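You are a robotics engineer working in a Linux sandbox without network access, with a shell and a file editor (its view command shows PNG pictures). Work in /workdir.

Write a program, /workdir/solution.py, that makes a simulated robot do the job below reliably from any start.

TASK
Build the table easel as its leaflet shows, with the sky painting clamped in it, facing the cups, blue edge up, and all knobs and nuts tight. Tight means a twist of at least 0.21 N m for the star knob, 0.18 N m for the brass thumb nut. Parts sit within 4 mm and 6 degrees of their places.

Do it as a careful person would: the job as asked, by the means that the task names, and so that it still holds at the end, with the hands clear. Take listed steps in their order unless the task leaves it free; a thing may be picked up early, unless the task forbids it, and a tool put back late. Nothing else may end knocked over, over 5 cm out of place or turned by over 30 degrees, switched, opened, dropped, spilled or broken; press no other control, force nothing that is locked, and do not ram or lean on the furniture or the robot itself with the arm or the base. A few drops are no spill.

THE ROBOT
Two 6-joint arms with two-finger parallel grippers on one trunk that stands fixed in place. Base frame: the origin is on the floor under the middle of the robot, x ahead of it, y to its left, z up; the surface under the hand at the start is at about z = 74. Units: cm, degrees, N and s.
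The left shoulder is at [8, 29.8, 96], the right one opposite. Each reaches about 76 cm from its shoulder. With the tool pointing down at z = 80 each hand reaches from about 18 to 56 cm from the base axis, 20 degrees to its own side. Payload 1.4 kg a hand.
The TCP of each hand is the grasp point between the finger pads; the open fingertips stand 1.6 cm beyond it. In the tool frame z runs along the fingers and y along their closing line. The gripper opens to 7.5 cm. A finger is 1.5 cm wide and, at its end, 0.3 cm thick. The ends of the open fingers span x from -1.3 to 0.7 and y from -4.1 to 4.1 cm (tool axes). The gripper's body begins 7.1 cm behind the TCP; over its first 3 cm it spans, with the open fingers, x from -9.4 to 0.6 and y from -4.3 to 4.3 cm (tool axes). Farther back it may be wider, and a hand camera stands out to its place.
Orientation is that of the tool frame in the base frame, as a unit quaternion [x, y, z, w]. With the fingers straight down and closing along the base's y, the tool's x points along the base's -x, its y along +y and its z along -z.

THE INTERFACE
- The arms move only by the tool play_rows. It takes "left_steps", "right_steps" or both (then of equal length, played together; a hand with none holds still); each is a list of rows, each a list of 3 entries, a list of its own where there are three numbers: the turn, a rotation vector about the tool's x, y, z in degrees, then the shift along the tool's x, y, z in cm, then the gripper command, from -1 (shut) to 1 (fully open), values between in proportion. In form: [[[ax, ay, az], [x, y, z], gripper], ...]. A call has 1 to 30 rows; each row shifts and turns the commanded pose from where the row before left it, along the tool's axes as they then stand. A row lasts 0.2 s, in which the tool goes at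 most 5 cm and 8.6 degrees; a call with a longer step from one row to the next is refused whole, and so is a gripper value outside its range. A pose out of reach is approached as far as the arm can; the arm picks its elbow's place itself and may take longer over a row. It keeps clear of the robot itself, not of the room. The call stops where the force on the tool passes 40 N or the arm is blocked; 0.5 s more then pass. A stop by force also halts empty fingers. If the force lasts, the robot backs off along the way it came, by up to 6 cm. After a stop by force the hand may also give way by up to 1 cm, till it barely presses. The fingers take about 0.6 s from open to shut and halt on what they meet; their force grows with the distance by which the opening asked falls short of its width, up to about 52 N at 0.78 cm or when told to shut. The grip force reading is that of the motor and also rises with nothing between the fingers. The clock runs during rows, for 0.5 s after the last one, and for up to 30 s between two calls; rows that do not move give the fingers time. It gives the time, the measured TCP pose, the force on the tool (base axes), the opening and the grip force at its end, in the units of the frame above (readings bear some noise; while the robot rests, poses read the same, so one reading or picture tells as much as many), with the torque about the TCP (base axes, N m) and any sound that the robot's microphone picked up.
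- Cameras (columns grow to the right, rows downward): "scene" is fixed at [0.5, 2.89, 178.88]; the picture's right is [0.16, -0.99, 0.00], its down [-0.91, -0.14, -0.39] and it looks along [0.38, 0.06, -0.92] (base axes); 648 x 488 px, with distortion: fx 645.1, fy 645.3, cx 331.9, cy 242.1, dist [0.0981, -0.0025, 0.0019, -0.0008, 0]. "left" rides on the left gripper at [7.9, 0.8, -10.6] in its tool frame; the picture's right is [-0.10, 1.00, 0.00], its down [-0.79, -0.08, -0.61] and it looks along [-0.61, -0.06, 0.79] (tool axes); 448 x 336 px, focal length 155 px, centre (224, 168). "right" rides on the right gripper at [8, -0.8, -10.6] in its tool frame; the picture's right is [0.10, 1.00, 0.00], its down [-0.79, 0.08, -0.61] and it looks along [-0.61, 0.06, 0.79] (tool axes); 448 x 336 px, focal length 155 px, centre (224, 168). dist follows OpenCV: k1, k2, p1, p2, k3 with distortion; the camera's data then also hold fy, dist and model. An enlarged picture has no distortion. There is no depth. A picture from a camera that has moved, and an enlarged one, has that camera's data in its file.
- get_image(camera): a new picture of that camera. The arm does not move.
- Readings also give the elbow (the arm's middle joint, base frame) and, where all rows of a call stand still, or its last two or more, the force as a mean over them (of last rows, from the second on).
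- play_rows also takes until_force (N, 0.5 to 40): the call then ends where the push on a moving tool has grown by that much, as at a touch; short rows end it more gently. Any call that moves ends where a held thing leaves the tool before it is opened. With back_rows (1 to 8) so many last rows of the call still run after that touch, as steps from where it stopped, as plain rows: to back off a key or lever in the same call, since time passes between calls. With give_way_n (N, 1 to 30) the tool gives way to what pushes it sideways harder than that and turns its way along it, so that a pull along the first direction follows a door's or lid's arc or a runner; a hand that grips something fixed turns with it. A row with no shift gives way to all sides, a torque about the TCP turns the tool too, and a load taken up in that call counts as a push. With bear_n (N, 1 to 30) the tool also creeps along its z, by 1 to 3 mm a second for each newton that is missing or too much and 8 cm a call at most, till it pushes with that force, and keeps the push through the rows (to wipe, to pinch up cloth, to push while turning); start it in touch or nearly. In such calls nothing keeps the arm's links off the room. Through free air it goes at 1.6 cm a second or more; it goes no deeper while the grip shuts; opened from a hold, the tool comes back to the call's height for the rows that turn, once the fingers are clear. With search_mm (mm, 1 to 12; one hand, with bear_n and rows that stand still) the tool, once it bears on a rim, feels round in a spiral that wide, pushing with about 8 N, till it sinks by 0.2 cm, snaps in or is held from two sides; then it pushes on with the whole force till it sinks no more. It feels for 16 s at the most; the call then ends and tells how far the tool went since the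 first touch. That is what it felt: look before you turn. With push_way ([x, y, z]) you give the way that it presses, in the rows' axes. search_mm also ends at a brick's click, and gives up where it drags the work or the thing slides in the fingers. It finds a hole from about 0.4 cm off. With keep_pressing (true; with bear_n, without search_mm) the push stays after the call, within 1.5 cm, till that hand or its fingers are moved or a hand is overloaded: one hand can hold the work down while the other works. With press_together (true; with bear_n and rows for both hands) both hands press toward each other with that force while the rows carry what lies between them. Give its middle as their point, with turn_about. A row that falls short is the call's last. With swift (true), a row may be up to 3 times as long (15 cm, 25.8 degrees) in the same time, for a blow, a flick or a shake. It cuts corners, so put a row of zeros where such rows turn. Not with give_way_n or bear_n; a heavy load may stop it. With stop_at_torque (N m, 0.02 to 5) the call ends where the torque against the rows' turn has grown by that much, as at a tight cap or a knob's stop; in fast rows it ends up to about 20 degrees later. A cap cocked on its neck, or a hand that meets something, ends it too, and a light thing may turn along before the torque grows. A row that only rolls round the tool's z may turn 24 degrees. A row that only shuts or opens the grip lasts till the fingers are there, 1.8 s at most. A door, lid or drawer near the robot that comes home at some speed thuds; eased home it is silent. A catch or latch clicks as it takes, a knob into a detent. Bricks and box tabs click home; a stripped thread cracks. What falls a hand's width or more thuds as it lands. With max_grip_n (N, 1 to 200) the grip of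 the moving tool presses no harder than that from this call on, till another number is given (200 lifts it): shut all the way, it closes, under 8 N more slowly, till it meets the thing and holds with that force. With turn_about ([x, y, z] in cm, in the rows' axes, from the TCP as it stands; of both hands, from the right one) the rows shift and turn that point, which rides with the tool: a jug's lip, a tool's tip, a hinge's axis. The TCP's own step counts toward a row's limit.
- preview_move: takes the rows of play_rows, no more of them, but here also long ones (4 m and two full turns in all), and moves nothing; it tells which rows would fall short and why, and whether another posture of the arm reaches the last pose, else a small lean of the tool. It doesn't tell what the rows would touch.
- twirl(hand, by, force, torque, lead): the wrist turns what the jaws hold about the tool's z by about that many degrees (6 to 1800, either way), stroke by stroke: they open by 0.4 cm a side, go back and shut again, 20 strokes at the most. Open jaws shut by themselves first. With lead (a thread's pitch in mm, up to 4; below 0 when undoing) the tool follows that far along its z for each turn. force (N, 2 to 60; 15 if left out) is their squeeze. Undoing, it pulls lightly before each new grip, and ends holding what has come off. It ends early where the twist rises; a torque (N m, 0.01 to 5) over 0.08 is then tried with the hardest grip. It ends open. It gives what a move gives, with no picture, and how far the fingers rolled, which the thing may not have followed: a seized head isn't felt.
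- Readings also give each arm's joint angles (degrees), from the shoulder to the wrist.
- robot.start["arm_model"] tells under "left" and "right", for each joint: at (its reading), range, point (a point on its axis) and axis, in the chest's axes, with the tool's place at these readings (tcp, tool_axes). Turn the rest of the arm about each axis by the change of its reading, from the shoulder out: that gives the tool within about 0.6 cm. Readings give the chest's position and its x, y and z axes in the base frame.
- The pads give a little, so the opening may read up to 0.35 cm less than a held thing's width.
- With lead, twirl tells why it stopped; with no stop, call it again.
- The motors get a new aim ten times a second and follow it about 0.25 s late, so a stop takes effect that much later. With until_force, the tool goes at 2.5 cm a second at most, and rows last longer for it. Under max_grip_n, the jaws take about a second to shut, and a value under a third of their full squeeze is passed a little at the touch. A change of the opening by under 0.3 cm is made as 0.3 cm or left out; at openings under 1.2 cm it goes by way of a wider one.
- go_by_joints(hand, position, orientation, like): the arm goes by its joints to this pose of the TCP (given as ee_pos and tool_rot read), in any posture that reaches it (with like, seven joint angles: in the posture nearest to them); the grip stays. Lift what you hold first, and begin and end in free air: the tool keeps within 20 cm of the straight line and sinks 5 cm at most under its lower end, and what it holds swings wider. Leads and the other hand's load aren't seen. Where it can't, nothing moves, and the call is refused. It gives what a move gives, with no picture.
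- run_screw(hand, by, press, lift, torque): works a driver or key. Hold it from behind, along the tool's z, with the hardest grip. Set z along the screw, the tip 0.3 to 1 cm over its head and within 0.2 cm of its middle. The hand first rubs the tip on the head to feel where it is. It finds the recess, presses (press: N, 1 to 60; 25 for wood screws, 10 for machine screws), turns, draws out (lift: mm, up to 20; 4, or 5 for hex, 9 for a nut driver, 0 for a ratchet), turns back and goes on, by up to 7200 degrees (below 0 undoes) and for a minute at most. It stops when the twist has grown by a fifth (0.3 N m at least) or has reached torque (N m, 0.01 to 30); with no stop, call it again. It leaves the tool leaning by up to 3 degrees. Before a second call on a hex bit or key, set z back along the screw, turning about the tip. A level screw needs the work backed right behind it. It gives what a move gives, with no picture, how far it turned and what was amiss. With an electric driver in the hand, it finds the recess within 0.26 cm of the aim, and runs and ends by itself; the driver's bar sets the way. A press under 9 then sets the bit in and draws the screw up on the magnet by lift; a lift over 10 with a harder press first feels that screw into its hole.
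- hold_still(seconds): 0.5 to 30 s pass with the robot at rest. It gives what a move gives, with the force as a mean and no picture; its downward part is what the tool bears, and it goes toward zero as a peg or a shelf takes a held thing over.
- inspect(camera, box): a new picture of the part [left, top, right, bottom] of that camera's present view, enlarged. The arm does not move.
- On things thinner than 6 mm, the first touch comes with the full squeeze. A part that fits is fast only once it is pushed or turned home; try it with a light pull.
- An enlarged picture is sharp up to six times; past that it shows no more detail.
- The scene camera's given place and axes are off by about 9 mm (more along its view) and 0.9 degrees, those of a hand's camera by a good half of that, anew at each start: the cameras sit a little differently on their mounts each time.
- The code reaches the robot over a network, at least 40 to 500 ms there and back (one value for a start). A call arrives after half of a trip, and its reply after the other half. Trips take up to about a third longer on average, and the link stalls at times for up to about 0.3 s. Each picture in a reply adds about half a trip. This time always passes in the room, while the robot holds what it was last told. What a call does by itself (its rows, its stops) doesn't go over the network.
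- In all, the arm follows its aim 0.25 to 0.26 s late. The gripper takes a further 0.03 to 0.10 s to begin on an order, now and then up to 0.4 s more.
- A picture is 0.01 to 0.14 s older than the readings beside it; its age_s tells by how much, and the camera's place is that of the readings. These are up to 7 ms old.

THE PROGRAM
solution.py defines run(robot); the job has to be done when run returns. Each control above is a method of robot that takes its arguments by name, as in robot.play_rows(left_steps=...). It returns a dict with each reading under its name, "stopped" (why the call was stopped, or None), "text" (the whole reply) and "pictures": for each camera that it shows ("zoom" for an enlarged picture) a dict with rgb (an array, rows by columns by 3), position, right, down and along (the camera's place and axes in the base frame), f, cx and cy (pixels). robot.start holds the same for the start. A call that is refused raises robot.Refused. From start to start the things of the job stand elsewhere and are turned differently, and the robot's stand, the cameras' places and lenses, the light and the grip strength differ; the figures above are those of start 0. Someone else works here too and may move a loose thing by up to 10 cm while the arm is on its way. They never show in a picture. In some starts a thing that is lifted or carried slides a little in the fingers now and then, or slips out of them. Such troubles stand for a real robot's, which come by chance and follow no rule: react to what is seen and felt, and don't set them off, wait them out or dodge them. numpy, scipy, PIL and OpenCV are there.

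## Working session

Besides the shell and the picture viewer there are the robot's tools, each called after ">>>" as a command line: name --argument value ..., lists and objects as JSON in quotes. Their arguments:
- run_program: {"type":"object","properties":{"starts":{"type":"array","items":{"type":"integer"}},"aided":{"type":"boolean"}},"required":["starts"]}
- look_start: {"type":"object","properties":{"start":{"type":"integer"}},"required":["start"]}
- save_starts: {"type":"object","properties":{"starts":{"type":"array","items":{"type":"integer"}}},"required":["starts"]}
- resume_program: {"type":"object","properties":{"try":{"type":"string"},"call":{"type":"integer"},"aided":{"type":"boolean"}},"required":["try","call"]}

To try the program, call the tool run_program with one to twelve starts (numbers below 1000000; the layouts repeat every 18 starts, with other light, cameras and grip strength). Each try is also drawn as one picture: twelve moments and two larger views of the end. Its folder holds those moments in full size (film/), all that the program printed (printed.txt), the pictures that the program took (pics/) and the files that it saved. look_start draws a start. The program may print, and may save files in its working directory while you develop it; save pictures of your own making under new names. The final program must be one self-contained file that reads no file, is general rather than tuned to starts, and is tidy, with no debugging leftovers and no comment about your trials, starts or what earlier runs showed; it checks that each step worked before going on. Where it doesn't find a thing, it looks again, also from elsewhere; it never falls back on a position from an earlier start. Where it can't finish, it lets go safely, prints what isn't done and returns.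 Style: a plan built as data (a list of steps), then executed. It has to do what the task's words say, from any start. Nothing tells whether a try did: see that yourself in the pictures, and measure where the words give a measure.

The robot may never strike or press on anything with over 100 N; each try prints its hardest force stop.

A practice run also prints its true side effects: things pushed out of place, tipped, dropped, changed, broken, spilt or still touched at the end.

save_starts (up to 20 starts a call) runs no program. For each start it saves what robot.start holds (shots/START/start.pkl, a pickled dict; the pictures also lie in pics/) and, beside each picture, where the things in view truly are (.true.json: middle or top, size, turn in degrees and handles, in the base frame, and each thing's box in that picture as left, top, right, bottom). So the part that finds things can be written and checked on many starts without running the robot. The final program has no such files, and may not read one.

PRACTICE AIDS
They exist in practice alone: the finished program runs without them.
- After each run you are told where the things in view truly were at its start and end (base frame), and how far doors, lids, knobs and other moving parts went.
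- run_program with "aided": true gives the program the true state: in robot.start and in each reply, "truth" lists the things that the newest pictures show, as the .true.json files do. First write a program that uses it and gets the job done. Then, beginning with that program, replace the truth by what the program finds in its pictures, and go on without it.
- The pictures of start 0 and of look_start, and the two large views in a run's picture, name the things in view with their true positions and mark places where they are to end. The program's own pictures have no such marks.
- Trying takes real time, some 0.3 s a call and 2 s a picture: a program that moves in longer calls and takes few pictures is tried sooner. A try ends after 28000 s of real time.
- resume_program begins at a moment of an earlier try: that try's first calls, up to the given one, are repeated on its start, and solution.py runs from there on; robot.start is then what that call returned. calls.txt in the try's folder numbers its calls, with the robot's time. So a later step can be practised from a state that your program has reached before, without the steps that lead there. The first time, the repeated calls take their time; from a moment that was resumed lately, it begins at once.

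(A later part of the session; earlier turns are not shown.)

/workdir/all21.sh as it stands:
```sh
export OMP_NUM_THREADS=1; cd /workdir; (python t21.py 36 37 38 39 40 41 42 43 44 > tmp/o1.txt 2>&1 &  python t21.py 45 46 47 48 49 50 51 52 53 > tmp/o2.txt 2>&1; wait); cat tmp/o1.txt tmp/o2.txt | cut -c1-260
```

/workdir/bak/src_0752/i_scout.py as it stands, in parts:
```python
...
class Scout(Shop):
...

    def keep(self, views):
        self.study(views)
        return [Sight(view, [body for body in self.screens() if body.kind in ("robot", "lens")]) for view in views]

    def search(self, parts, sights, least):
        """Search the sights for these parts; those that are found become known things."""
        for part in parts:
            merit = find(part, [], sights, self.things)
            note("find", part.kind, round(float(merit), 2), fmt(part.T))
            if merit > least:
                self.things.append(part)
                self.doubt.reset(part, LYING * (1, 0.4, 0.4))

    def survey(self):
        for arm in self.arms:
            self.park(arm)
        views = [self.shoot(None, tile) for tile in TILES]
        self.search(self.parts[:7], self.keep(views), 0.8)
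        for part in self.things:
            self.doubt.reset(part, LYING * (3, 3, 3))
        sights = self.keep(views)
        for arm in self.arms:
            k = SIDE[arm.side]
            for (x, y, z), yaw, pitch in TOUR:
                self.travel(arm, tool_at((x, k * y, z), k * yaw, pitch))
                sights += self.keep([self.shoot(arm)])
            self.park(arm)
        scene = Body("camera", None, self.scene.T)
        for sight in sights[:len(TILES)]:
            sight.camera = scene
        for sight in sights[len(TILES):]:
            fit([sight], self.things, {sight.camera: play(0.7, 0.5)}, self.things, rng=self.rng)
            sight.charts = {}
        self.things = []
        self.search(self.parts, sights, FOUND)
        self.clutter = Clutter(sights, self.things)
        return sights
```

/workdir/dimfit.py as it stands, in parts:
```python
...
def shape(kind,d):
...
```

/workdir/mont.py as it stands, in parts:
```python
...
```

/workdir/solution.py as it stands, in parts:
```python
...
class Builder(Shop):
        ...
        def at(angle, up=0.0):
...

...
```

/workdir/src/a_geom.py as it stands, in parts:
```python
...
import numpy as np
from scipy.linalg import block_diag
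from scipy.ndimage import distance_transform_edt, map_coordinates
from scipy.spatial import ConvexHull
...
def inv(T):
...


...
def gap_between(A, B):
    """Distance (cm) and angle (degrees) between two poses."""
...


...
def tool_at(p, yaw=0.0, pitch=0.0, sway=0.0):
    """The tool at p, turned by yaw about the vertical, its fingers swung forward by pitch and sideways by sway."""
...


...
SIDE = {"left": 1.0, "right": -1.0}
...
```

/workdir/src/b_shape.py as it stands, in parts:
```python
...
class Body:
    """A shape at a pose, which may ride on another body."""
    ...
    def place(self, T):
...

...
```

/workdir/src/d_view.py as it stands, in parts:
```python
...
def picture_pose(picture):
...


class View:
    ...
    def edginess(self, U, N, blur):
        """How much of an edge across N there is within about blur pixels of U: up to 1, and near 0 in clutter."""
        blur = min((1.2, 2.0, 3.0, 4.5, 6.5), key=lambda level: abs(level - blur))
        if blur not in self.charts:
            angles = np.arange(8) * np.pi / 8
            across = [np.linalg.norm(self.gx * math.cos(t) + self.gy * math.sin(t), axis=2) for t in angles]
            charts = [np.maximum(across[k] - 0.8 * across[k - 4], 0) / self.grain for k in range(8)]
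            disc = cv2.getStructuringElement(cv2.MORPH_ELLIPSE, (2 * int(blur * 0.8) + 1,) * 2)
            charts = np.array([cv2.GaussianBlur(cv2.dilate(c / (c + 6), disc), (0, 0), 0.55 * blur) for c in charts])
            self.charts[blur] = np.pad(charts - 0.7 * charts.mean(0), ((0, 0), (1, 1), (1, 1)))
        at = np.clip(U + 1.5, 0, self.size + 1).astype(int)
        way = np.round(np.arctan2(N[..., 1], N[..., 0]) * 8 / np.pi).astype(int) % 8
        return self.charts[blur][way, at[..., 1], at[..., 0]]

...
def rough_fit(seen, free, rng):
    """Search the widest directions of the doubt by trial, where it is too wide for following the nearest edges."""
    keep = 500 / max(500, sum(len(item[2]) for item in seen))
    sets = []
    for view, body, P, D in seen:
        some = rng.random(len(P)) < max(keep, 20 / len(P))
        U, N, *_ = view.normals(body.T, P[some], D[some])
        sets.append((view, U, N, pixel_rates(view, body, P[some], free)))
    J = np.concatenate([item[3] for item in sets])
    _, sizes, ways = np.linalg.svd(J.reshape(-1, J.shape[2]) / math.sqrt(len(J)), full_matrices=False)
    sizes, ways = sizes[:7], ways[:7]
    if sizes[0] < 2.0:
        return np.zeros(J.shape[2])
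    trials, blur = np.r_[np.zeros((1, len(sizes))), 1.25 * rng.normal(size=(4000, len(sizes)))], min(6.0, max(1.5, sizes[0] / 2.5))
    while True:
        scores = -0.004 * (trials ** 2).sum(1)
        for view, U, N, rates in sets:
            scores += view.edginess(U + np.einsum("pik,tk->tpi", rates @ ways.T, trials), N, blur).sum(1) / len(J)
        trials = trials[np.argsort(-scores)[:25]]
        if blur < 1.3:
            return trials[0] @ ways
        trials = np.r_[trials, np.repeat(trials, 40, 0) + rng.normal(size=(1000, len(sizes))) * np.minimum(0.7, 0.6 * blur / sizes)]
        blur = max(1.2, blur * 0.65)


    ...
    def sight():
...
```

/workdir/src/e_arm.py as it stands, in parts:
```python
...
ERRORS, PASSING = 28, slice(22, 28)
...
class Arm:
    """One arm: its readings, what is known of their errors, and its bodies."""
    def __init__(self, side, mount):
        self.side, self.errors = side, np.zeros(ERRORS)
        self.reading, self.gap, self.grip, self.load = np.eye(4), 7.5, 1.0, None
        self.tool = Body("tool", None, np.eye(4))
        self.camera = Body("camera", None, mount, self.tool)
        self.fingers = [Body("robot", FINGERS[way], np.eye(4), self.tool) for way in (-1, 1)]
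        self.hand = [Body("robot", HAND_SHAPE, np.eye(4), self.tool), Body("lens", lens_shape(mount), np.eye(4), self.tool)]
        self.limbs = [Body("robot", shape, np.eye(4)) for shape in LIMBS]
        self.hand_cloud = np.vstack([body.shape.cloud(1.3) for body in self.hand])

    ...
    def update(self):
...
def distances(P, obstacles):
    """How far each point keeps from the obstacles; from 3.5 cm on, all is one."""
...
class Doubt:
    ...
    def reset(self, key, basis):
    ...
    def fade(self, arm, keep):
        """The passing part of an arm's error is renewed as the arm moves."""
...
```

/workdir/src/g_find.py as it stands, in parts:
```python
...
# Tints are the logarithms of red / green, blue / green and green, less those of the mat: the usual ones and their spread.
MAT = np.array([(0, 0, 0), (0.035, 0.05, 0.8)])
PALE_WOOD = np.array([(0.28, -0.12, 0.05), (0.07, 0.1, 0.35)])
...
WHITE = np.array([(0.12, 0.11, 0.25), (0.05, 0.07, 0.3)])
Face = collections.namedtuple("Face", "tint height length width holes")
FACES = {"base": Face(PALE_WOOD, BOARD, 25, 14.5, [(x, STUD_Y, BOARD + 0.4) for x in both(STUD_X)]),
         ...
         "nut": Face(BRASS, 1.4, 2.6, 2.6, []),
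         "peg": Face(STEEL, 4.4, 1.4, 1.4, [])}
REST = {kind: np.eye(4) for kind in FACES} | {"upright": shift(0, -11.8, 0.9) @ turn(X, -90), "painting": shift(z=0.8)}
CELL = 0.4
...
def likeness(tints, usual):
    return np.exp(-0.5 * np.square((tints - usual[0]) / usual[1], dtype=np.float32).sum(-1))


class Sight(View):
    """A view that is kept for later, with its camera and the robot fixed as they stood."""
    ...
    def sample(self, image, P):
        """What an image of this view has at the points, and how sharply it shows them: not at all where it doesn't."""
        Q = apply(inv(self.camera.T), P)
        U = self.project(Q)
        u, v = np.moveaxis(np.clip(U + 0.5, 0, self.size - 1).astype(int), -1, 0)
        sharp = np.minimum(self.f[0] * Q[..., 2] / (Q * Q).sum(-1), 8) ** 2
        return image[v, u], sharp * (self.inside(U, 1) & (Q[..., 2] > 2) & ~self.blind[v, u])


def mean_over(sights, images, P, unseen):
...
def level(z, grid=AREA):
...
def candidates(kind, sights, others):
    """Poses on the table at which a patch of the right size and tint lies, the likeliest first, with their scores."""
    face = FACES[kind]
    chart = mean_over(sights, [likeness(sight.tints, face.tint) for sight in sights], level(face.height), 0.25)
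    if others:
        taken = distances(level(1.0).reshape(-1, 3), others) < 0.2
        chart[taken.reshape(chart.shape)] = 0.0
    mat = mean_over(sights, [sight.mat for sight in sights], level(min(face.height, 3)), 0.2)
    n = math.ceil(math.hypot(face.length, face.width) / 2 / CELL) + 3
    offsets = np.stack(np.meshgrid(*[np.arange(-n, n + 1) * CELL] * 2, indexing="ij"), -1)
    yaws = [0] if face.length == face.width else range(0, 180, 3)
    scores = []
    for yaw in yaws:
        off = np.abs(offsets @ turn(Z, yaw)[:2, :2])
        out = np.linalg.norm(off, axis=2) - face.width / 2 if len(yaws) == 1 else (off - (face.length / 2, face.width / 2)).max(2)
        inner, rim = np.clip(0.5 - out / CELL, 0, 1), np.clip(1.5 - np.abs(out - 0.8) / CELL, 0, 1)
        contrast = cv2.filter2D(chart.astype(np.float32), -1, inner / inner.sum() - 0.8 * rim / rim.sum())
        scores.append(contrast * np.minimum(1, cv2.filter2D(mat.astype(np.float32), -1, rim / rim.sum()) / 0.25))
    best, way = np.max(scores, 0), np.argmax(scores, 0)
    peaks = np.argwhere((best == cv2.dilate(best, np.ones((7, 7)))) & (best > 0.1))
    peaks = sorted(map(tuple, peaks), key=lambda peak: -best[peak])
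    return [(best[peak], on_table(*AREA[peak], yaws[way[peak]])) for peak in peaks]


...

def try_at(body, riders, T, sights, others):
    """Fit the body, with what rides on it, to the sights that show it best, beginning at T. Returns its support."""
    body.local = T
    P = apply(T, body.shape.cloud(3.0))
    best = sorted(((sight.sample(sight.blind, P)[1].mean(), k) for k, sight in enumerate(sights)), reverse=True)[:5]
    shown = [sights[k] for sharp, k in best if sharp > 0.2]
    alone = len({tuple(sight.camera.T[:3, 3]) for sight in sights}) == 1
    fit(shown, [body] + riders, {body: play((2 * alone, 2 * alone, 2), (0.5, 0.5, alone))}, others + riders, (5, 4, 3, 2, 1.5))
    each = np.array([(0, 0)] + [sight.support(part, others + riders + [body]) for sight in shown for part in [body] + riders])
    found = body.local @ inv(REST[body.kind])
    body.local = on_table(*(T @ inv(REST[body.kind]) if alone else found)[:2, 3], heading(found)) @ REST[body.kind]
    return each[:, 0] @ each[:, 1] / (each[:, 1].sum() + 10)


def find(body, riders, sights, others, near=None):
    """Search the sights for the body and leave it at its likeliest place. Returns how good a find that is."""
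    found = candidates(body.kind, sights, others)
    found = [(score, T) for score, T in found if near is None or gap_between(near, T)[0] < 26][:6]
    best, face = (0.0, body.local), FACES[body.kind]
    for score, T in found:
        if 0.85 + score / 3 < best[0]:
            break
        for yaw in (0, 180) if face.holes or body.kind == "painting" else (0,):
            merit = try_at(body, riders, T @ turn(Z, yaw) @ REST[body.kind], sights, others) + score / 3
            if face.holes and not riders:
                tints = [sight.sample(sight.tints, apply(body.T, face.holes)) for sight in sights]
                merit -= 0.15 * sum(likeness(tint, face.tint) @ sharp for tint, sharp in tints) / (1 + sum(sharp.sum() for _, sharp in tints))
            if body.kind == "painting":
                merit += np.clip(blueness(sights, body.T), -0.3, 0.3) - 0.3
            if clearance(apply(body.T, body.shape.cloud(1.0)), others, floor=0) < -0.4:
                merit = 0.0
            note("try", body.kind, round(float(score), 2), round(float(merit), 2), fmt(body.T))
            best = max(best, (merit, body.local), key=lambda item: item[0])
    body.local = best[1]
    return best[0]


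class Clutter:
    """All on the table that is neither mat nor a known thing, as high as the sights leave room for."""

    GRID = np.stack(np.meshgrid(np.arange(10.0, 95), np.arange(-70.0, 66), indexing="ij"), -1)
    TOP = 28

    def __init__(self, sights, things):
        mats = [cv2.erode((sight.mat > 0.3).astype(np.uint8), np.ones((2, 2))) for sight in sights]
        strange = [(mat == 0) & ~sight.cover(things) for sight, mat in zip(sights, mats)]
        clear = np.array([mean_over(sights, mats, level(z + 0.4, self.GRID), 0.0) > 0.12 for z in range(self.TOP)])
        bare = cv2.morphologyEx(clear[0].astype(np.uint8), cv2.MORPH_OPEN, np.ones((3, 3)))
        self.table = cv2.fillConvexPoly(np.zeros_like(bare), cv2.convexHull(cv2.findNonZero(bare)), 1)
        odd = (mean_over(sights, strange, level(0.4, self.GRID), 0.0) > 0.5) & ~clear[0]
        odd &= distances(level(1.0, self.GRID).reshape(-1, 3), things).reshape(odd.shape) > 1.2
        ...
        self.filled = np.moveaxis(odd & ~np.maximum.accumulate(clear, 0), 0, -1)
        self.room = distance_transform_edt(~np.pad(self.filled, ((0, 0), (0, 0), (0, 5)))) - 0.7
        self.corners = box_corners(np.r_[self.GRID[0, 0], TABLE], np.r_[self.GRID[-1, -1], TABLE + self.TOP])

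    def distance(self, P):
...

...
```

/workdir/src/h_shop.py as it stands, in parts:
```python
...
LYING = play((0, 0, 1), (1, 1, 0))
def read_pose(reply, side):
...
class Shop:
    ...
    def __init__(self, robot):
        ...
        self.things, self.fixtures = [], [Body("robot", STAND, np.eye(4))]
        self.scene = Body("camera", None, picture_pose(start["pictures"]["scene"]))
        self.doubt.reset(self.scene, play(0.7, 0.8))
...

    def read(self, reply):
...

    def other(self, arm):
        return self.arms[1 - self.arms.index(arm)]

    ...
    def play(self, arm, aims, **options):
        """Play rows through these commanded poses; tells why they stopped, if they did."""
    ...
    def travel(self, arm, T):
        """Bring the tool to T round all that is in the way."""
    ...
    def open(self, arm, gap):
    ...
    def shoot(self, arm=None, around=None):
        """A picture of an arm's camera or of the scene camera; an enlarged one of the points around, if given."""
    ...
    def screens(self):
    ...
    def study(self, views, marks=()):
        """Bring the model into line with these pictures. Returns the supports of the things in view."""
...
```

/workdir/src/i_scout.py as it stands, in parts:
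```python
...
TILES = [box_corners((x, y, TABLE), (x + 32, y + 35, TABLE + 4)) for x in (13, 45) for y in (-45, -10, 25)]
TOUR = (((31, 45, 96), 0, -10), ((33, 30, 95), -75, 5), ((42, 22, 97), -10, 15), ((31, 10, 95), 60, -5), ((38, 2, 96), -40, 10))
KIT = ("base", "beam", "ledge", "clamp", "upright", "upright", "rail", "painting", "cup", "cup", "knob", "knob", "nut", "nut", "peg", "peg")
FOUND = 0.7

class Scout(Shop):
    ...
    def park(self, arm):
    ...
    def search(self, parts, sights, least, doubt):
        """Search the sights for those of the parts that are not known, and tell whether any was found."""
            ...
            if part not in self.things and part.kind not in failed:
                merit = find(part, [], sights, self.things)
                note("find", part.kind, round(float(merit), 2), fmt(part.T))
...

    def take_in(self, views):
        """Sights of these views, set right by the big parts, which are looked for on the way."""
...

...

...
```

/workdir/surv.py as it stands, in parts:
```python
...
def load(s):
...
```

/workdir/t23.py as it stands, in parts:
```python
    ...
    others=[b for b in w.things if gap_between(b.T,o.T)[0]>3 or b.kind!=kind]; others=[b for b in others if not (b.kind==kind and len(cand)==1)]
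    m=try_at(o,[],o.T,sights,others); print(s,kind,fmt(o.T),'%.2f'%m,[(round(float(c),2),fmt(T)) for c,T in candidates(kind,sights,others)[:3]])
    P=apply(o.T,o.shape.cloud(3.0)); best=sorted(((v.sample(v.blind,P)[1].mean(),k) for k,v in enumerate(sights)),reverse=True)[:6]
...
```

View /workdir/tmp/a.png

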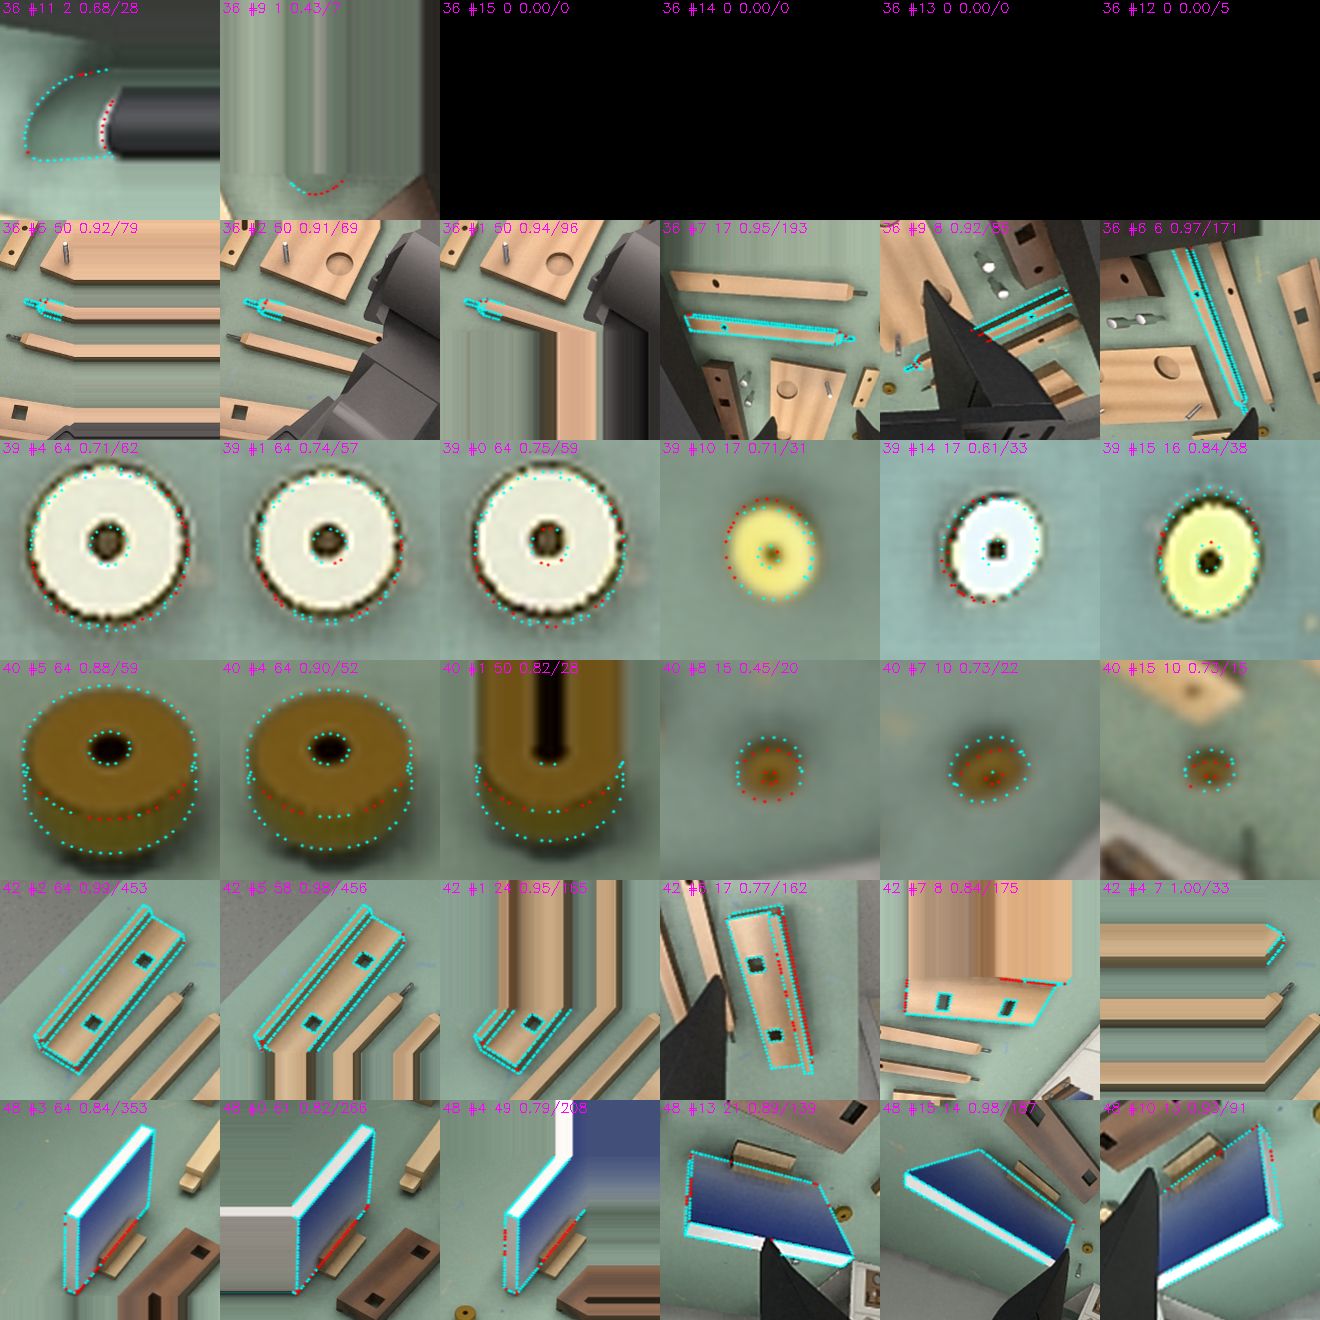

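```bash
cd /workdir; export OMP_NUM_THREADS=1; python - <<'E'
p='/workdir/src/d_view.py'; s=open(p).read()
s=s.replace("self.charts[blur] = np.pad(charts - 0.7 * charts.mean(0), ((0, 0), (1, 1), (1, 1)))","self.charts[blur] = np.pad(120 * (charts - 0.7 * charts.mean(0)), ((0, 0), (1, 1), (1, 1))).astype(np.int8)")
s=s.replace("return self.charts[blur][way, at[..., 1], at[..., 0]]","return self.charts[blur][way, at[..., 1], at[..., 0]] / np.float32(120)")
s=s.replace('''    trials, blur = np.r_[np.zeros((1, len(sizes))), 1.25 * rng.normal(size=(4000, len(sizes)))], min(6.0, max(1.5, sizes[0] / 2.5))
''','''    count = min(4000, 150 * len(sizes) ** 2)
    trials, blur = np.r_[np.zeros((1, len(sizes))), 1.25 * rng.normal(size=(count, len(sizes)))], min(6.0, max(1.5, sizes[0] / 2.5))
''').replace('''        trials = np.r_[trials, np.repeat(trials, 40, 0) + rng.normal(size=(1000, len(sizes))) * np.minimum(0.7, 0.6 * blur / sizes)]
''','''        near = np.repeat(trials, count // 100, 0)
        trials = np.r_[trials, near + rng.normal(size=near.shape) * np.minimum(0.7, 0.6 * blur / sizes)]
''')
open(p,'w').write(s)
p='/workdir/src/g_find.py'; s=open(p).read()
a=s.index('MAT = np'); b=s.index('Face = coll')
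s=s[:a]+'''MAT = [((0, 0, 0), (0.035, 0.05, 0.8))]
PALE_WOOD = [((0.28, -0.12, 0.05), (0.07, 0.1, 0.35))]
DARK_WOOD = [((0.32, -0.06, -0.5), (0.1, 0.1, 0.4))]
BRASS = [((0.3, -0.65, -0.3), (0.12, 0.25, 0.5)), ((0.12, -0.1, 0.35), (0.06, 0.2, 0.15))]
BLACK = [((0.11, 0.11, -0.75), (0.06, 0.07, 0.4))]
STEEL = [((0.105, 0.1, -0.1), (0.04, 0.05, 0.8))]
WHITE = [((0.12, 0.11, 0.25), (0.05, 0.07, 0.3))]
'''+s[b:]
s=s.replace("    return np.exp(-0.5 * np.square((tints - usual[0]) / usual[1], dtype=np.float32).sum(-1))","    return np.max([np.exp(-0.5 * np.square((tints - np.float32(mean)) / np.float32(spread)).sum(-1)) for mean, spread in usual], 0)")
s=s.replace("(Q * Q).sum(-1), 8) ** 2","(Q * Q).sum(-1), 4.5) ** 2")
s=s.replace('''    mat = mean_over(sights, [sight.mat for sight in sights], level(min(face.height, 3)), 0.2)
''','''    mat = mean_over(sights, [sight.mat for sight in sights], level(face.height), 0.2)
    chart *= 1 - mat
''')
s=s.replace("def try_at(body, riders, T, sights, others):","def try_at(body, riders, T, sights, others, rng):").replace("(0.5, 0.5, alone))}, others + riders, (5, 4, 3, 2, 1.5))","(wide, wide, alone))}, others + riders, rng=rng)")
s=s.replace("    alone = len({","    wide = np.clip(np.ptp(body.shape.corners, axis=0).max() / 12, 0.4, 1.2)\n    alone = len({")
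s=s.replace("def find(body, riders, sights, others, near=None):","def find(body, riders, sights, others, rng, near=None):").replace("REST[body.kind], sights, others)","REST[body.kind], sights, others, rng)")
open(p,'w').write(s)
p='/workdir/src/i_scout.py'; s=open(p).read()
s=s.replace("find(part, [], sights, self.things)","find(part, [], sights, self.things, self.rng)").replace("FOUND = 0.7","FOUND = 0.62")
open(p,'w').write(s)
E
sed -i 's/m=try_at(o,\[\],o.T,sights,others)/m=try_at(o,[],o.T,sights,others,w.rng)/' t23.py
bash all21.sh
```

```text
36 35s ['gauge [-0.1  0.1] -0.2 1.001', 'cup MISSING'] ba 1.21 be 1.07 le 1.06 cl 1.11 up 1.12 ra 1.06 pa 0.98 cu 0.39 kn 0.89 nu 0.86 pe 0.91
37 27s ['gauge [-0.4  0.1] 0.1 1.001'] ba 1.02 be 1.18 le 1.16 cl 1.15 up 1.00 ra 1.09 pa 1.08 cu 1.02 kn 0.97 nu 0.86 pe 0.85
38 29s ['gauge [ 0. -0.] -0.0 1.004'] ba 1.08 be 1.06 le 1.07 cl 1.15 up 1.12 ra 1.20 pa 1.07 cu 0.96 kn 0.76 nu 0.82 pe 0.78
39 26s ['gauge [ 0.  -0.1] 0.1 1.002'] ba 1.03 be 1.13 le 1.08 cl 1.14 up 1.14 ra 1.21 pa 1.04 cu 0.88 kn 0.86 nu 0.82 pe 0.85
40 29s ['gauge [-0. -0.] 0.1 1.001'] ba 1.16 be 1.19 le 1.04 cl 1.17 up 1.11 ra 1.18 pa 0.98 cu 0.88 kn 0.77 nu 0.85 pe 0.86
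41 33s ['gauge [-0.6  0.4] 0.0 1.002'] ba 1.08 be 0.95 le 1.09 cl 1.14 up 1.16 ra 1.01 pa 0.83 cu 0.81 kn 0.74 nu 0.65 pe 0.78
42 33s ['gauge [ 0.1 -0.2] 0.0 1.001'] ba 1.08 be 1.05 le 1.05 cl 1.00 up 1.13 ra 1.08 pa 0.89 cu 0.64 kn 0.85 nu 0.82 pe 0.75
43 36s ['gauge [ 0.3 -0.1] -0.0 1.003'] ba 1.17 be 1.11 le 1.04 cl 1.13 up 1.19 ra 1.03 pa 1.12 cu 1.04 kn 0.93 nu 0.77 pe 0.82
44 27s ['gauge [ 0.2 -0.3] -0.1 1.001'] ba 1.04 be 1.14 le 1.07 cl 1.18 up 1.17 ra 1.11 pa 0.86 cu 0.96 kn 0.93 nu 0.84 pe 0.90
45 29s ['gauge [-0.4  0.2] 0.0 1.002'] ba 1.17 be 1.07 le 1.13 cl 1.18 up 1.08 ra 1.05 pa 1.02 cu 0.90 kn 1.02 nu 0.79 pe 0.83
46 26s ['gauge [-0.5 -0. ] -0.0 1.002'] ba 1.03 be 1.16 le 1.17 cl 1.14 up 1.07 ra 1.03 pa 1.07 cu 1.04 kn 1.05 nu 0.89 pe 0.88
47 27s ['gauge [-0.4  0. ] 0.1 1.000'] ba 1.09 be 1.13 le 1.10 cl 1.12 up 1.07 ra 1.13 pa 1.11 cu 0.98 kn 1.05 nu 0.92 pe 0.82
48 33s ['gauge [-0.2  0.1] -0.1 1.002'] ba 1.15 be 1.18 le 0.98 cl 1.14 up 1.10 ra 1.16 pa 0.99 cu 0.89 kn 0.96 nu 1.00 pe 1.02
49 26s ['gauge [-0.2 -0.1] 0.0 1.002'] ba 1.07 be 1.17 le 1.03 cl 1.18 up 1.18 ra 1.20 pa 0.99 cu 0.94 kn 1.00 nu 0.86 pe 0.80
50 28s ['gauge [ 0.2 -1. ] 0.0 1.000', 'peg MISSING'] ba 1.08 be 1.03 le 1.09 cl 1.04 up 1.11 ra 1.08 pa 1.08 cu 0.81 kn 0.86 nu 0.98 pe 0.32
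51 29s ['gauge [0.8 2.3] -0.1 1.000'] ba 1.19 be 1.16 le 1.07 cl 1.15 up 1.15 ra 1.13 pa 1.01 cu 0.95 kn 0.97 nu 0.87 pe 0.88
52 29s ['gauge [-0.1  0.1] 0.1 1.001'] ba 1.18 be 1.12 le 1.09 cl 1.14 up 1.16 ra 1.14 pa 0.99 cu 0.97 kn 0.96 nu 0.83 pe 0.87
53 31s ['gauge [-0.1  0. ] -0.0 1.002'] ba 1.15 be 1.10 le 1.10 cl 1.19 up 1.19 ra 1.16 pa 1.04 cu 0.97 kn 0.94 nu 0.82 pe 0.74
```

```bash
cd /workdir; export OMP_NUM_THREADS=1; python t23.py 50:peg 42:cup 41:nut 41:knob; python t21.py 51 | grep -E "study|^51" | cut -c1-220;  python mont.py tmp/b.png 1 1 tmp/h36.png tmp/h45.png; python t23.py 50:peg 42:cup 41:nut 41:knob >/dev/null
```

```text
50 peg [48.8 16.9 74. ] 34 0.87 [(0.43, '[ 16.8 -48.8  74. ] 0'), (0.33, '[ 16.8 -46.   74. ] 0'), (0.32, '[ 16.8 -11.6  74. ] 0')]
42 cup [ 39.5 -26.4  74. ] 37 0.55 [(0.49, '[ 39.6 -26.4  74. ] 0'), (0.25, '[ 65.6 -50.   74. ] 0'), (0.25, '[17.6 51.6 74. ] 0')]
41 nut [61.8 28.  74. ] -163 0.72 [(0.44, '[61.6 28.  74. ] 0'), (0.24, '[ 41.2 -42.4  74. ] 0'), (0.22, '[69.6  3.6 74. ] 0')]
41 knob [ 36.1 -12.8  74. ] 113 0.73 [(0.57, '[ 36.  -12.8  74. ] 0'), (0.45, '[19.6  0.8 74. ] 0'), (0.35, '[19.6  8.4 74. ] 0')]
study robot 0.93/955
study base 0.95/1767 beam 0.97/791 ledge 0.84/915 clamp 0.95/831 upright 0.93/945 upright 0.95/1021 rail 0.95/554 robot 0.92/963
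study base 0.94/194 beam 0.99/112 ledge 0.91/197 clamp 0.88/51 upright 0.96/53 upright 0.92/84 robot 0.98/105
study base 0.78/89 beam 0.72/67 ledge 0.93/300 upright 0.91/152 upright 0.93/134 robot 1.00/135
study base 0.88/290 beam 0.95/63 ledge 0.99/124 clamp 0.87/106 upright 0.77/124 upright 0.96/127 rail 0.92/24
study base 0.97/262 beam 0.99/151 ledge 0.97/29 clamp 0.90/105 upright 0.96/73 upright 0.88/102 robot 0.87/150
study base 0.87/271 beam 0.98/125 clamp 0.89/53 upright 0.84/43 upright 0.92/66 rail 0.89/83 robot 0.97/60
study base 0.95/146 beam 1.00/41 clamp 0.90/96 rail 0.78/89 robot 0.87/75
study base 0.83/99 beam 0.90/39 clamp 0.93/103 rail 0.80/76 robot 0.96/139
study base 0.86/281 beam 0.92/26 ledge 0.85/13 clamp 0.98/131 upright 0.90/84 upright 0.78/85 rail 0.94/17
study base 0.97/271 beam 0.96/90 clamp 0.90/89 rail 0.88/81 robot 0.88/164
study base 0.91/257 beam 0.98/194 ledge 0.78/127 clamp 0.97/173 upright 0.87/75 upright 0.89/99 robot 1.00/51
51 26s ['gauge [0.8 2.3] -0.1 1.000'] ba 1.19 be 1.16 le 1.07 cl 1.15 up 1.15 ra 1.13 pa 1.01 cu 0.95 kn 0.97 nu 0.87 pe 0.88
```

View /workdir/tmp/a.png

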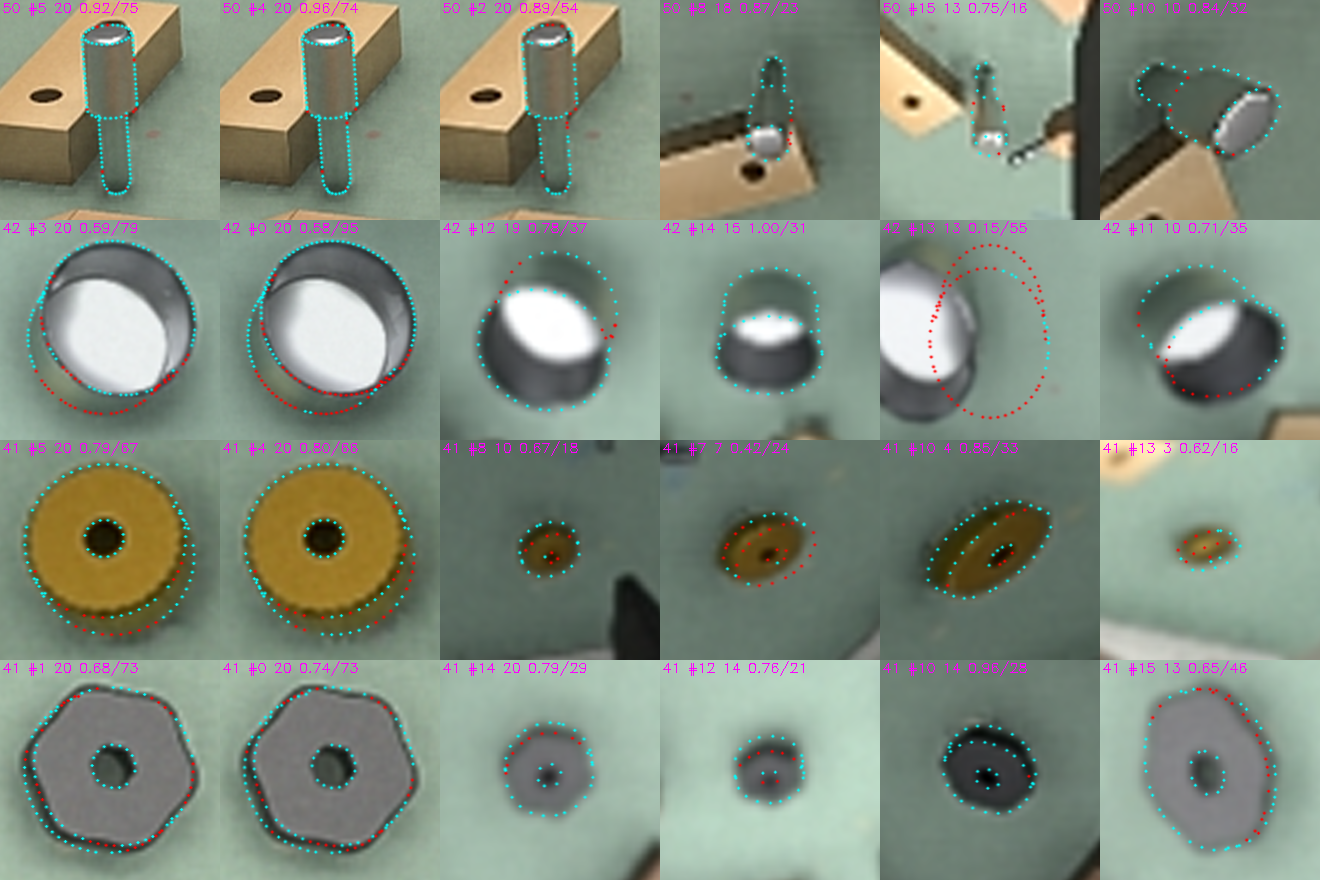

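View /workdir/tmp/b.png

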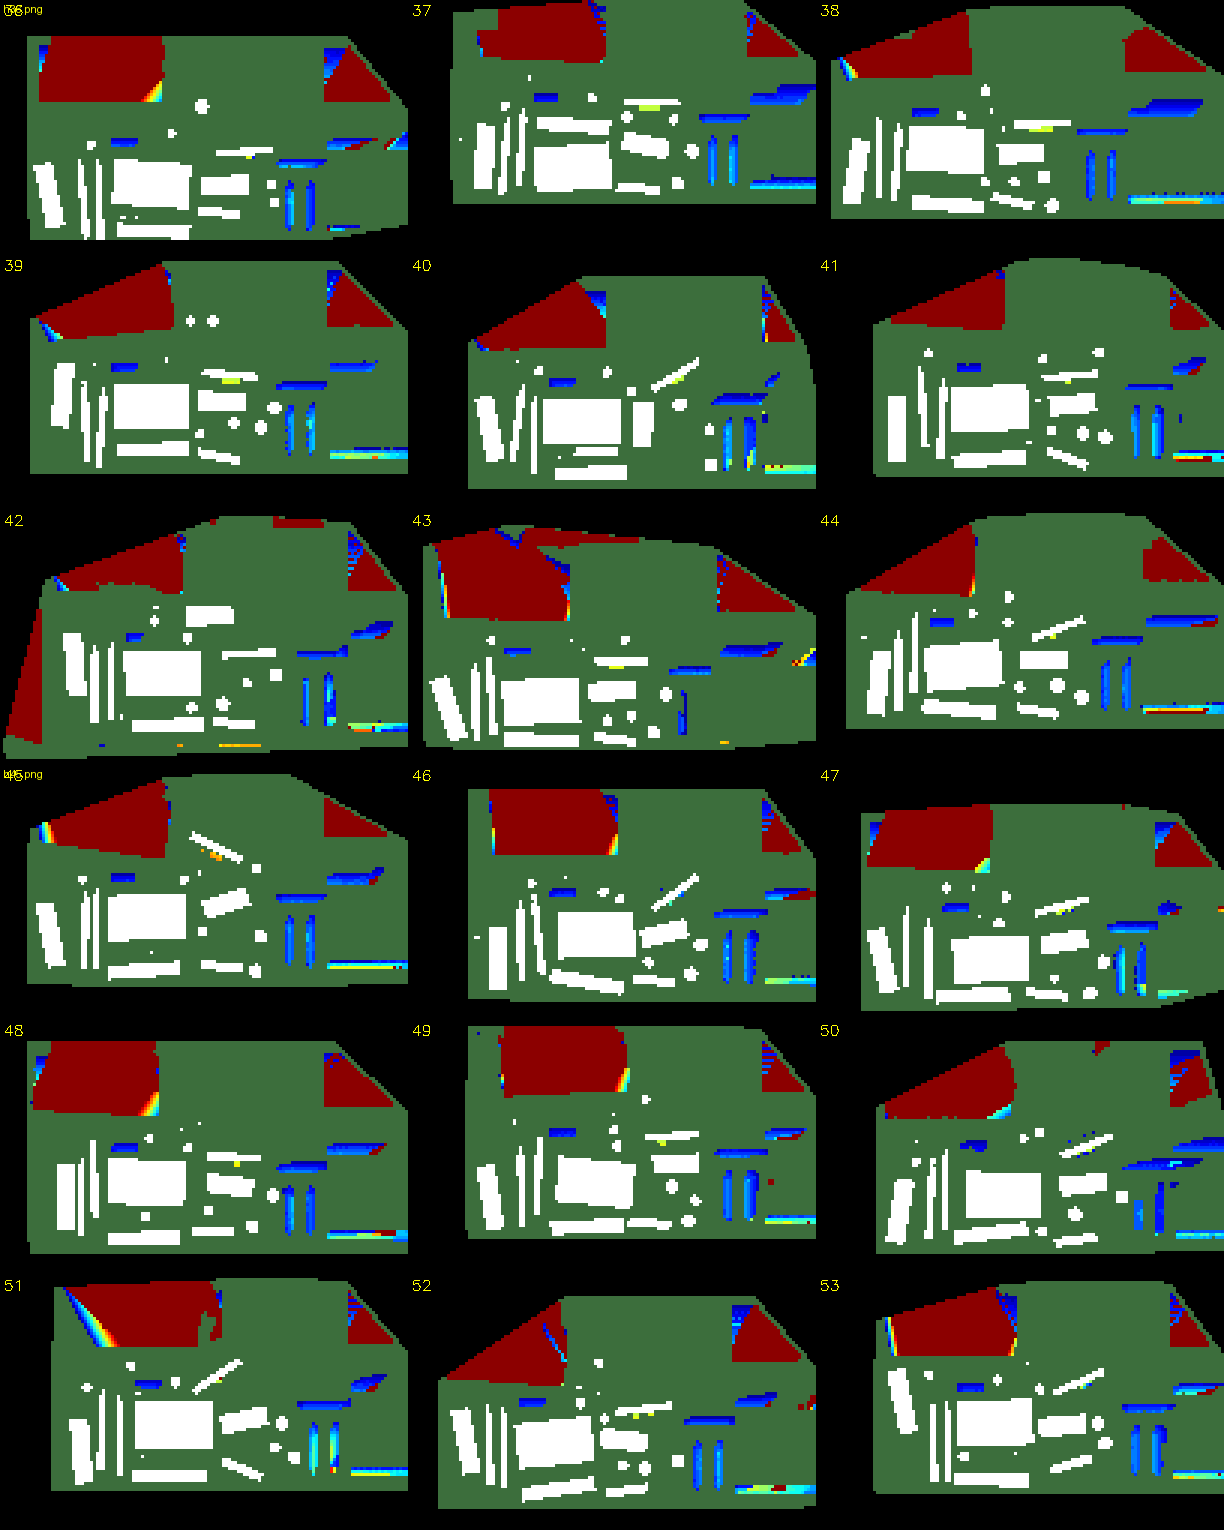

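```bash
cd /workdir; export OMP_NUM_THREADS=1; python - <<'E'
import json
print([t['centre'] for t in json.load(open('/workdir/shots/15/pics/000_scene.true.json'))['things']][:2])
p='/workdir/src/g_find.py'; s=open(p).read()
s=s.replace('''    mat = mean_over(sights, [sight.mat for sight in sights], level(face.height), 0.2)
    chart *= 1 - mat
    n = math.ceil(math.hypot(face.length, face.width) / 2 / CELL) + 3
''','''    mats = [sight.mat for sight in sights]
    chart *= 1 - mean_over(sights, mats, level(face.height), 0.2)
    bare = mean_over(sights, mats, level(0), 0.2).astype(np.float32)
    n = math.ceil(math.hypot(face.length, face.width) / 2 / CELL) + 8
''').replace("cv2.filter2D(mat.astype(np.float32), -1, rim / rim.sum()) / 0.25))","cv2.filter2D(bare, -1, round_about / round_about.sum()) / 0.35))")
s=s.replace('''        contrast = cv2''','''        round_about = (np.abs(out - 1.8) < 1.2).astype(float)
        contrast = cv2''')
s=s.replace('"peg": Face(STEEL, 4.4, 1.4, 1.4, [])','"peg": Face(STEEL, 4.7, 1.3, 1.3, [])').replace("[:6]\n    best, face","[:10]\n    best, face")
s=s.replace('''        bare = cv2.morphologyEx(clear[0].astype(np.uint8), cv2.MORPH_OPEN, np.ones((3, 3)))
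        self.table = cv2.fillConvexPoly(np.zeros_like(bare), cv2.convexHull(cv2.findNonZero(bare)), 1)
''','''        known = distances(level(1.0, self.GRID).reshape(-1, 3), things).reshape(clear[0].shape) < 1.2
        bare = opened(mean_over(sights, mats, level(0, self.GRID), 0.0) + known > 0.4, 3).astype(np.uint8)
        patch = max(cv2.findContours(bare, cv2.RETR_EXTERNAL, cv2.CHAIN_APPROX_SIMPLE)[0], key=cv2.contourArea)
        self.table = cv2.fillConvexPoly(np.zeros_like(bare), cv2.convexHull(patch), 1)
''')
a=s.index("        odd = (mean_over"); b=s.index("        self.room =")
s=s[:a]+'''        odd = opened((mean_over(sights, strange, level(0.4, self.GRID), 0.0) > 0.5) & ~clear[0] & ~known & (cv2.erode(self.table, None) > 0), 2)
        filled = odd & ~np.maximum.accumulate(clear, 0)
        filled[5:] &= cv2.dilate(opened(odd, 7).astype(np.uint8), np.ones((7, 7))) > 0
        self.filled = np.moveaxis(filled, 0, -1)
'''+s[b:]
s=s.replace('''class Clutter:
    """All on the table that is neither mat nor a known thing, as high as the sights leave room for."""''','''def opened(mask, size):
    """The mask without what is narrower than the size."""
    return binary_opening(mask, np.ones((size, size)))


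class Clutter:
    """All on the table that is neither mat nor a known thing, as high as the sights leave room for; what is narrow is low."""''')
open(p,'w').write(s)
p='/workdir/src/a_geom.py'; s=open(p).read()
s=s.replace("from scipy.linalg import block_diag\n","").replace("import distance_transform_edt","import binary_opening, distance_transform_edt")
open(p,'w').write(s)
p='/workdir/src/h_shop.py'; s=open(p).read()
a=s.index('        self.scene = Body('); b=s.index('    def other(')
s=s[:a]+'''        self.lenses, self.scene = start["pictures"], Body("camera", None, np.eye(4))
        self.arms = [Arm(side, inv(read_pose(start, side)) @ picture_pose(self.lenses[side])) for side in SIDE]
        self.distrust()
        self.read(start)
        for arm in self.arms:
            arm.aim = arm.reading

    def distrust(self):
        """Forget what has been learnt about the errors of the arms and cameras."""
        self.scene.local, self.fixtures[0].local = picture_pose(self.lenses["scene"]), np.eye(4)
        self.doubt.reset(self.scene, play(0.7, 0.8))
        self.doubt.reset(self.fixtures[0], play(0.1, 0.15))
        for arm in self.arms:
            arm.camera.local, arm.errors[:] = arm.mount, 0
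            self.doubt.reset(arm, np.eye(ERRORS))
            self.doubt.reset(arm.camera, play(0.35, 0.4))

    def read(self, reply):
        for arm in self.arms:
            far, angle = gap_between(arm.reading, read_pose(reply, arm.side))
            arm.reading, arm.gap = read_pose(reply, arm.side), reply[arm.side + "_finger_gap"]
            self.doubt.fade(arm, math.exp(-far / 25 - angle / 50 - (0.06 if far > 0.03 else 0)))
            arm.update()
        self.reply = reply
        return reply

'''+s[b:]
open(p,'w').write(s)
p='/workdir/src/e_arm.py'; s=open(p).read()
s=s.replace("self.side, self.errors = side, np.zeros(ERRORS)","self.side, self.mount, self.errors = side, mount, np.zeros(ERRORS)")
open(p,'w').write(s)
p='/workdir/src/i_scout.py'; s=open(p).read()
a=s.index('    def take_in(')
s=s[:a]+'''    def keep(self, views):
        self.study(views, self.fixtures[:1])
        return [Sight(view, [body for body in self.screens() if body.kind in ("robot", "lens")]) for view in views]

    def tour(self, stations):
        """Pictures of the table from the scene camera and from above; yields those of each place."""
        for arm in self.arms:
            self.park(arm)
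        yield [self.shoot(None, tile) for tile in TILES]
        for arm in self.arms:
            k = SIDE[arm.side]
            for (x, y, z), yaw, pitch in stations:
                self.travel(arm, tool_at((x, k * y, z), k * yaw, pitch))
                yield [self.shoot(arm)]
            self.park(arm)

    def review(self, album):
        """Go through the pictures again, to learn the robot's errors afresh from all that is known by now."""
        now, sights = self.reply, []
        self.distrust()
        for thing in self.things:
            self.doubt.reset(thing, LYING * (1, 0.3, 0.3))
        for reply, views in album:
            self.read(reply)
            sights += self.keep(views)
        self.read(now)
        return sights

    def survey(self):
        album = []
        for stations in TOURS:
            for views in self.tour(stations):
                album.append((self.reply, views))
                if self.search(self.parts[:8], self.keep(views), 0.92, LYING * (3, 2, 2)):
                    self.study(views)
            for least in (0.8, FOUND):
                sights = self.review(album)
                self.things = []
                self.search(self.parts, sights, least, LYING)
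            sights = self.review(album)
            if len(self.things) == len(self.parts):
                break
        self.clutter = Clutter(sights, self.things)
        return sights
'''
s=s.replace("TOUR = (((31, 45, 96), 0, -10), ((33, 30, 95), -75, 5), ((42, 22, 97), -10, 15), ((31, 10, 95), 60, -5), ((38, 2, 96), -40, 10))",
"TOURS = ((((31, 45, 96), 0, -10), ((33, 30, 95), -75, 5), ((42, 22, 97), -10, 15), ((31, 10, 95), 60, -5), ((38, 2, 96), -40, 10)),)")
open(p,'w').write(s)
E
bash all21.sh
```

```text
[[43.8, 5.0, 77.5], [26.9, 6.6, 75.8]]
36 52s ['gauge [-0.   0.2] -0.1 1.002', 'cup MISSING'] ba 1.21 be 1.08 le 1.04 cl 1.12 up 1.15 ra 0.99 pa 1.11 cu 0.44 kn 0.89 nu 0.85 pe 0.91
37 47s ['gauge [-0.3  0.1] 0.1 1.001'] ba 1.03 be 1.17 le 1.16 cl 1.15 up 1.02 ra 1.12 pa 1.12 cu 1.01 kn 0.97 nu 0.86 pe 0.90
38 47s ['gauge [ 0.1 -0. ] -0.0 1.004'] ba 1.07 be 1.05 le 1.08 cl 1.15 up 1.12 ra 1.20 pa 1.09 cu 0.94 kn 0.80 nu 0.81 pe 0.82
39 48s ['gauge [ 0.1 -0.1] 0.1 1.002'] ba 1.03 be 1.14 le 1.09 cl 1.14 up 1.15 ra 1.22 pa 1.07 cu 0.93 kn 0.87 nu 0.81 pe 0.87
40 52s ['gauge [-0.  0.] 0.1 1.000'] ba 1.17 be 1.19 le 1.05 cl 1.17 up 1.10 ra 1.19 pa 1.06 cu 0.91 kn 0.83 nu 0.86 pe 0.87
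41 52s ['gauge [-0.5  0.4] -0.0 1.001'] ba 1.09 be 1.11 le 1.09 cl 1.14 up 1.17 ra 1.04 pa 1.02 cu 0.88 kn 0.92 nu 0.65 pe 0.78
42 49s ['gauge [ 0.1 -0.1] -0.0 1.001'] ba 1.17 be 1.15 le 1.08 cl 1.04 up 1.14 ra 1.08 pa 1.14 cu 0.82 kn 0.87 nu 0.85 pe 0.81
43 54s ['gauge [0.2 0.1] -0.0 1.003'] ba 1.15 be 1.10 le 1.04 cl 1.11 up 1.20 ra 1.05 pa 1.15 cu 1.06 kn 0.93 nu 0.80 pe 0.88
44 47s ['gauge [-0.1 -0.1] -0.1 1.001'] ba 1.04 be 1.10 le 1.09 cl 1.19 up 1.19 ra 1.10 pa 1.02 cu 0.97 kn 1.04 nu 0.78 pe 0.91
45 45s ['gauge [-0.1  0.2] 0.0 1.001'] ba 1.17 be 1.10 le 1.13 cl 1.18 up 1.08 ra 1.08 pa 1.14 cu 0.97 kn 1.00 nu 0.76 pe 0.88
46 55s ['gauge [-0.4  0. ] -0.0 1.002'] ba 1.03 be 1.15 le 1.16 cl 1.12 up 1.07 ra 1.01 pa 1.05 cu 1.04 kn 1.04 nu 0.88 pe 0.93
47 50s ['gauge [-0.4  0. ] 0.0 1.000'] ba 1.10 be 1.09 le 1.09 cl 1.14 up 1.06 ra 1.15 pa 1.11 cu 0.98 kn 1.04 nu 0.94 pe 0.84
48 54s ['gauge [-0.2  0.1] -0.0 1.002'] ba 1.14 be 1.17 le 0.98 cl 1.14 up 1.11 ra 1.15 pa 1.04 cu 0.91 kn 0.98 nu 1.01 pe 1.03
49 52s ['gauge [-0. -0.] -0.0 1.001'] ba 1.06 be 1.17 le 1.08 cl 1.18 up 1.19 ra 1.20 pa 1.04 cu 0.93 kn 0.97 nu 0.87 pe 0.81
50 60s ['gauge [-0.  -0.8] -0.1 1.001'] ba 1.11 be 1.06 le 1.10 cl 1.03 up 1.12 ra 1.12 pa 1.07 cu 0.84 kn 0.83 nu 0.97 pe 1.04
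51 50s ['gauge [0.4 2. ] 0.5 1.000'] ba 1.17 be 1.05 le 1.07 cl 1.16 up 1.15 ra 1.17 pa 1.07 cu 0.92 kn 0.93 nu 0.89 pe 0.85
52 47s ['gauge [0.  0.2] 0.1 1.001'] ba 1.17 be 1.11 le 1.09 cl 1.14 up 1.16 ra 1.15 pa 1.14 cu 0.94 kn 0.96 nu 0.82 pe 0.89
53 47s ['gauge [-0.  0.] -0.0 1.001'] ba 1.13 be 1.11 le 1.10 cl 1.18 up 1.19 ra 1.17 pa 1.05 cu 0.97 kn 0.93 nu 0.83 pe 0.76
```

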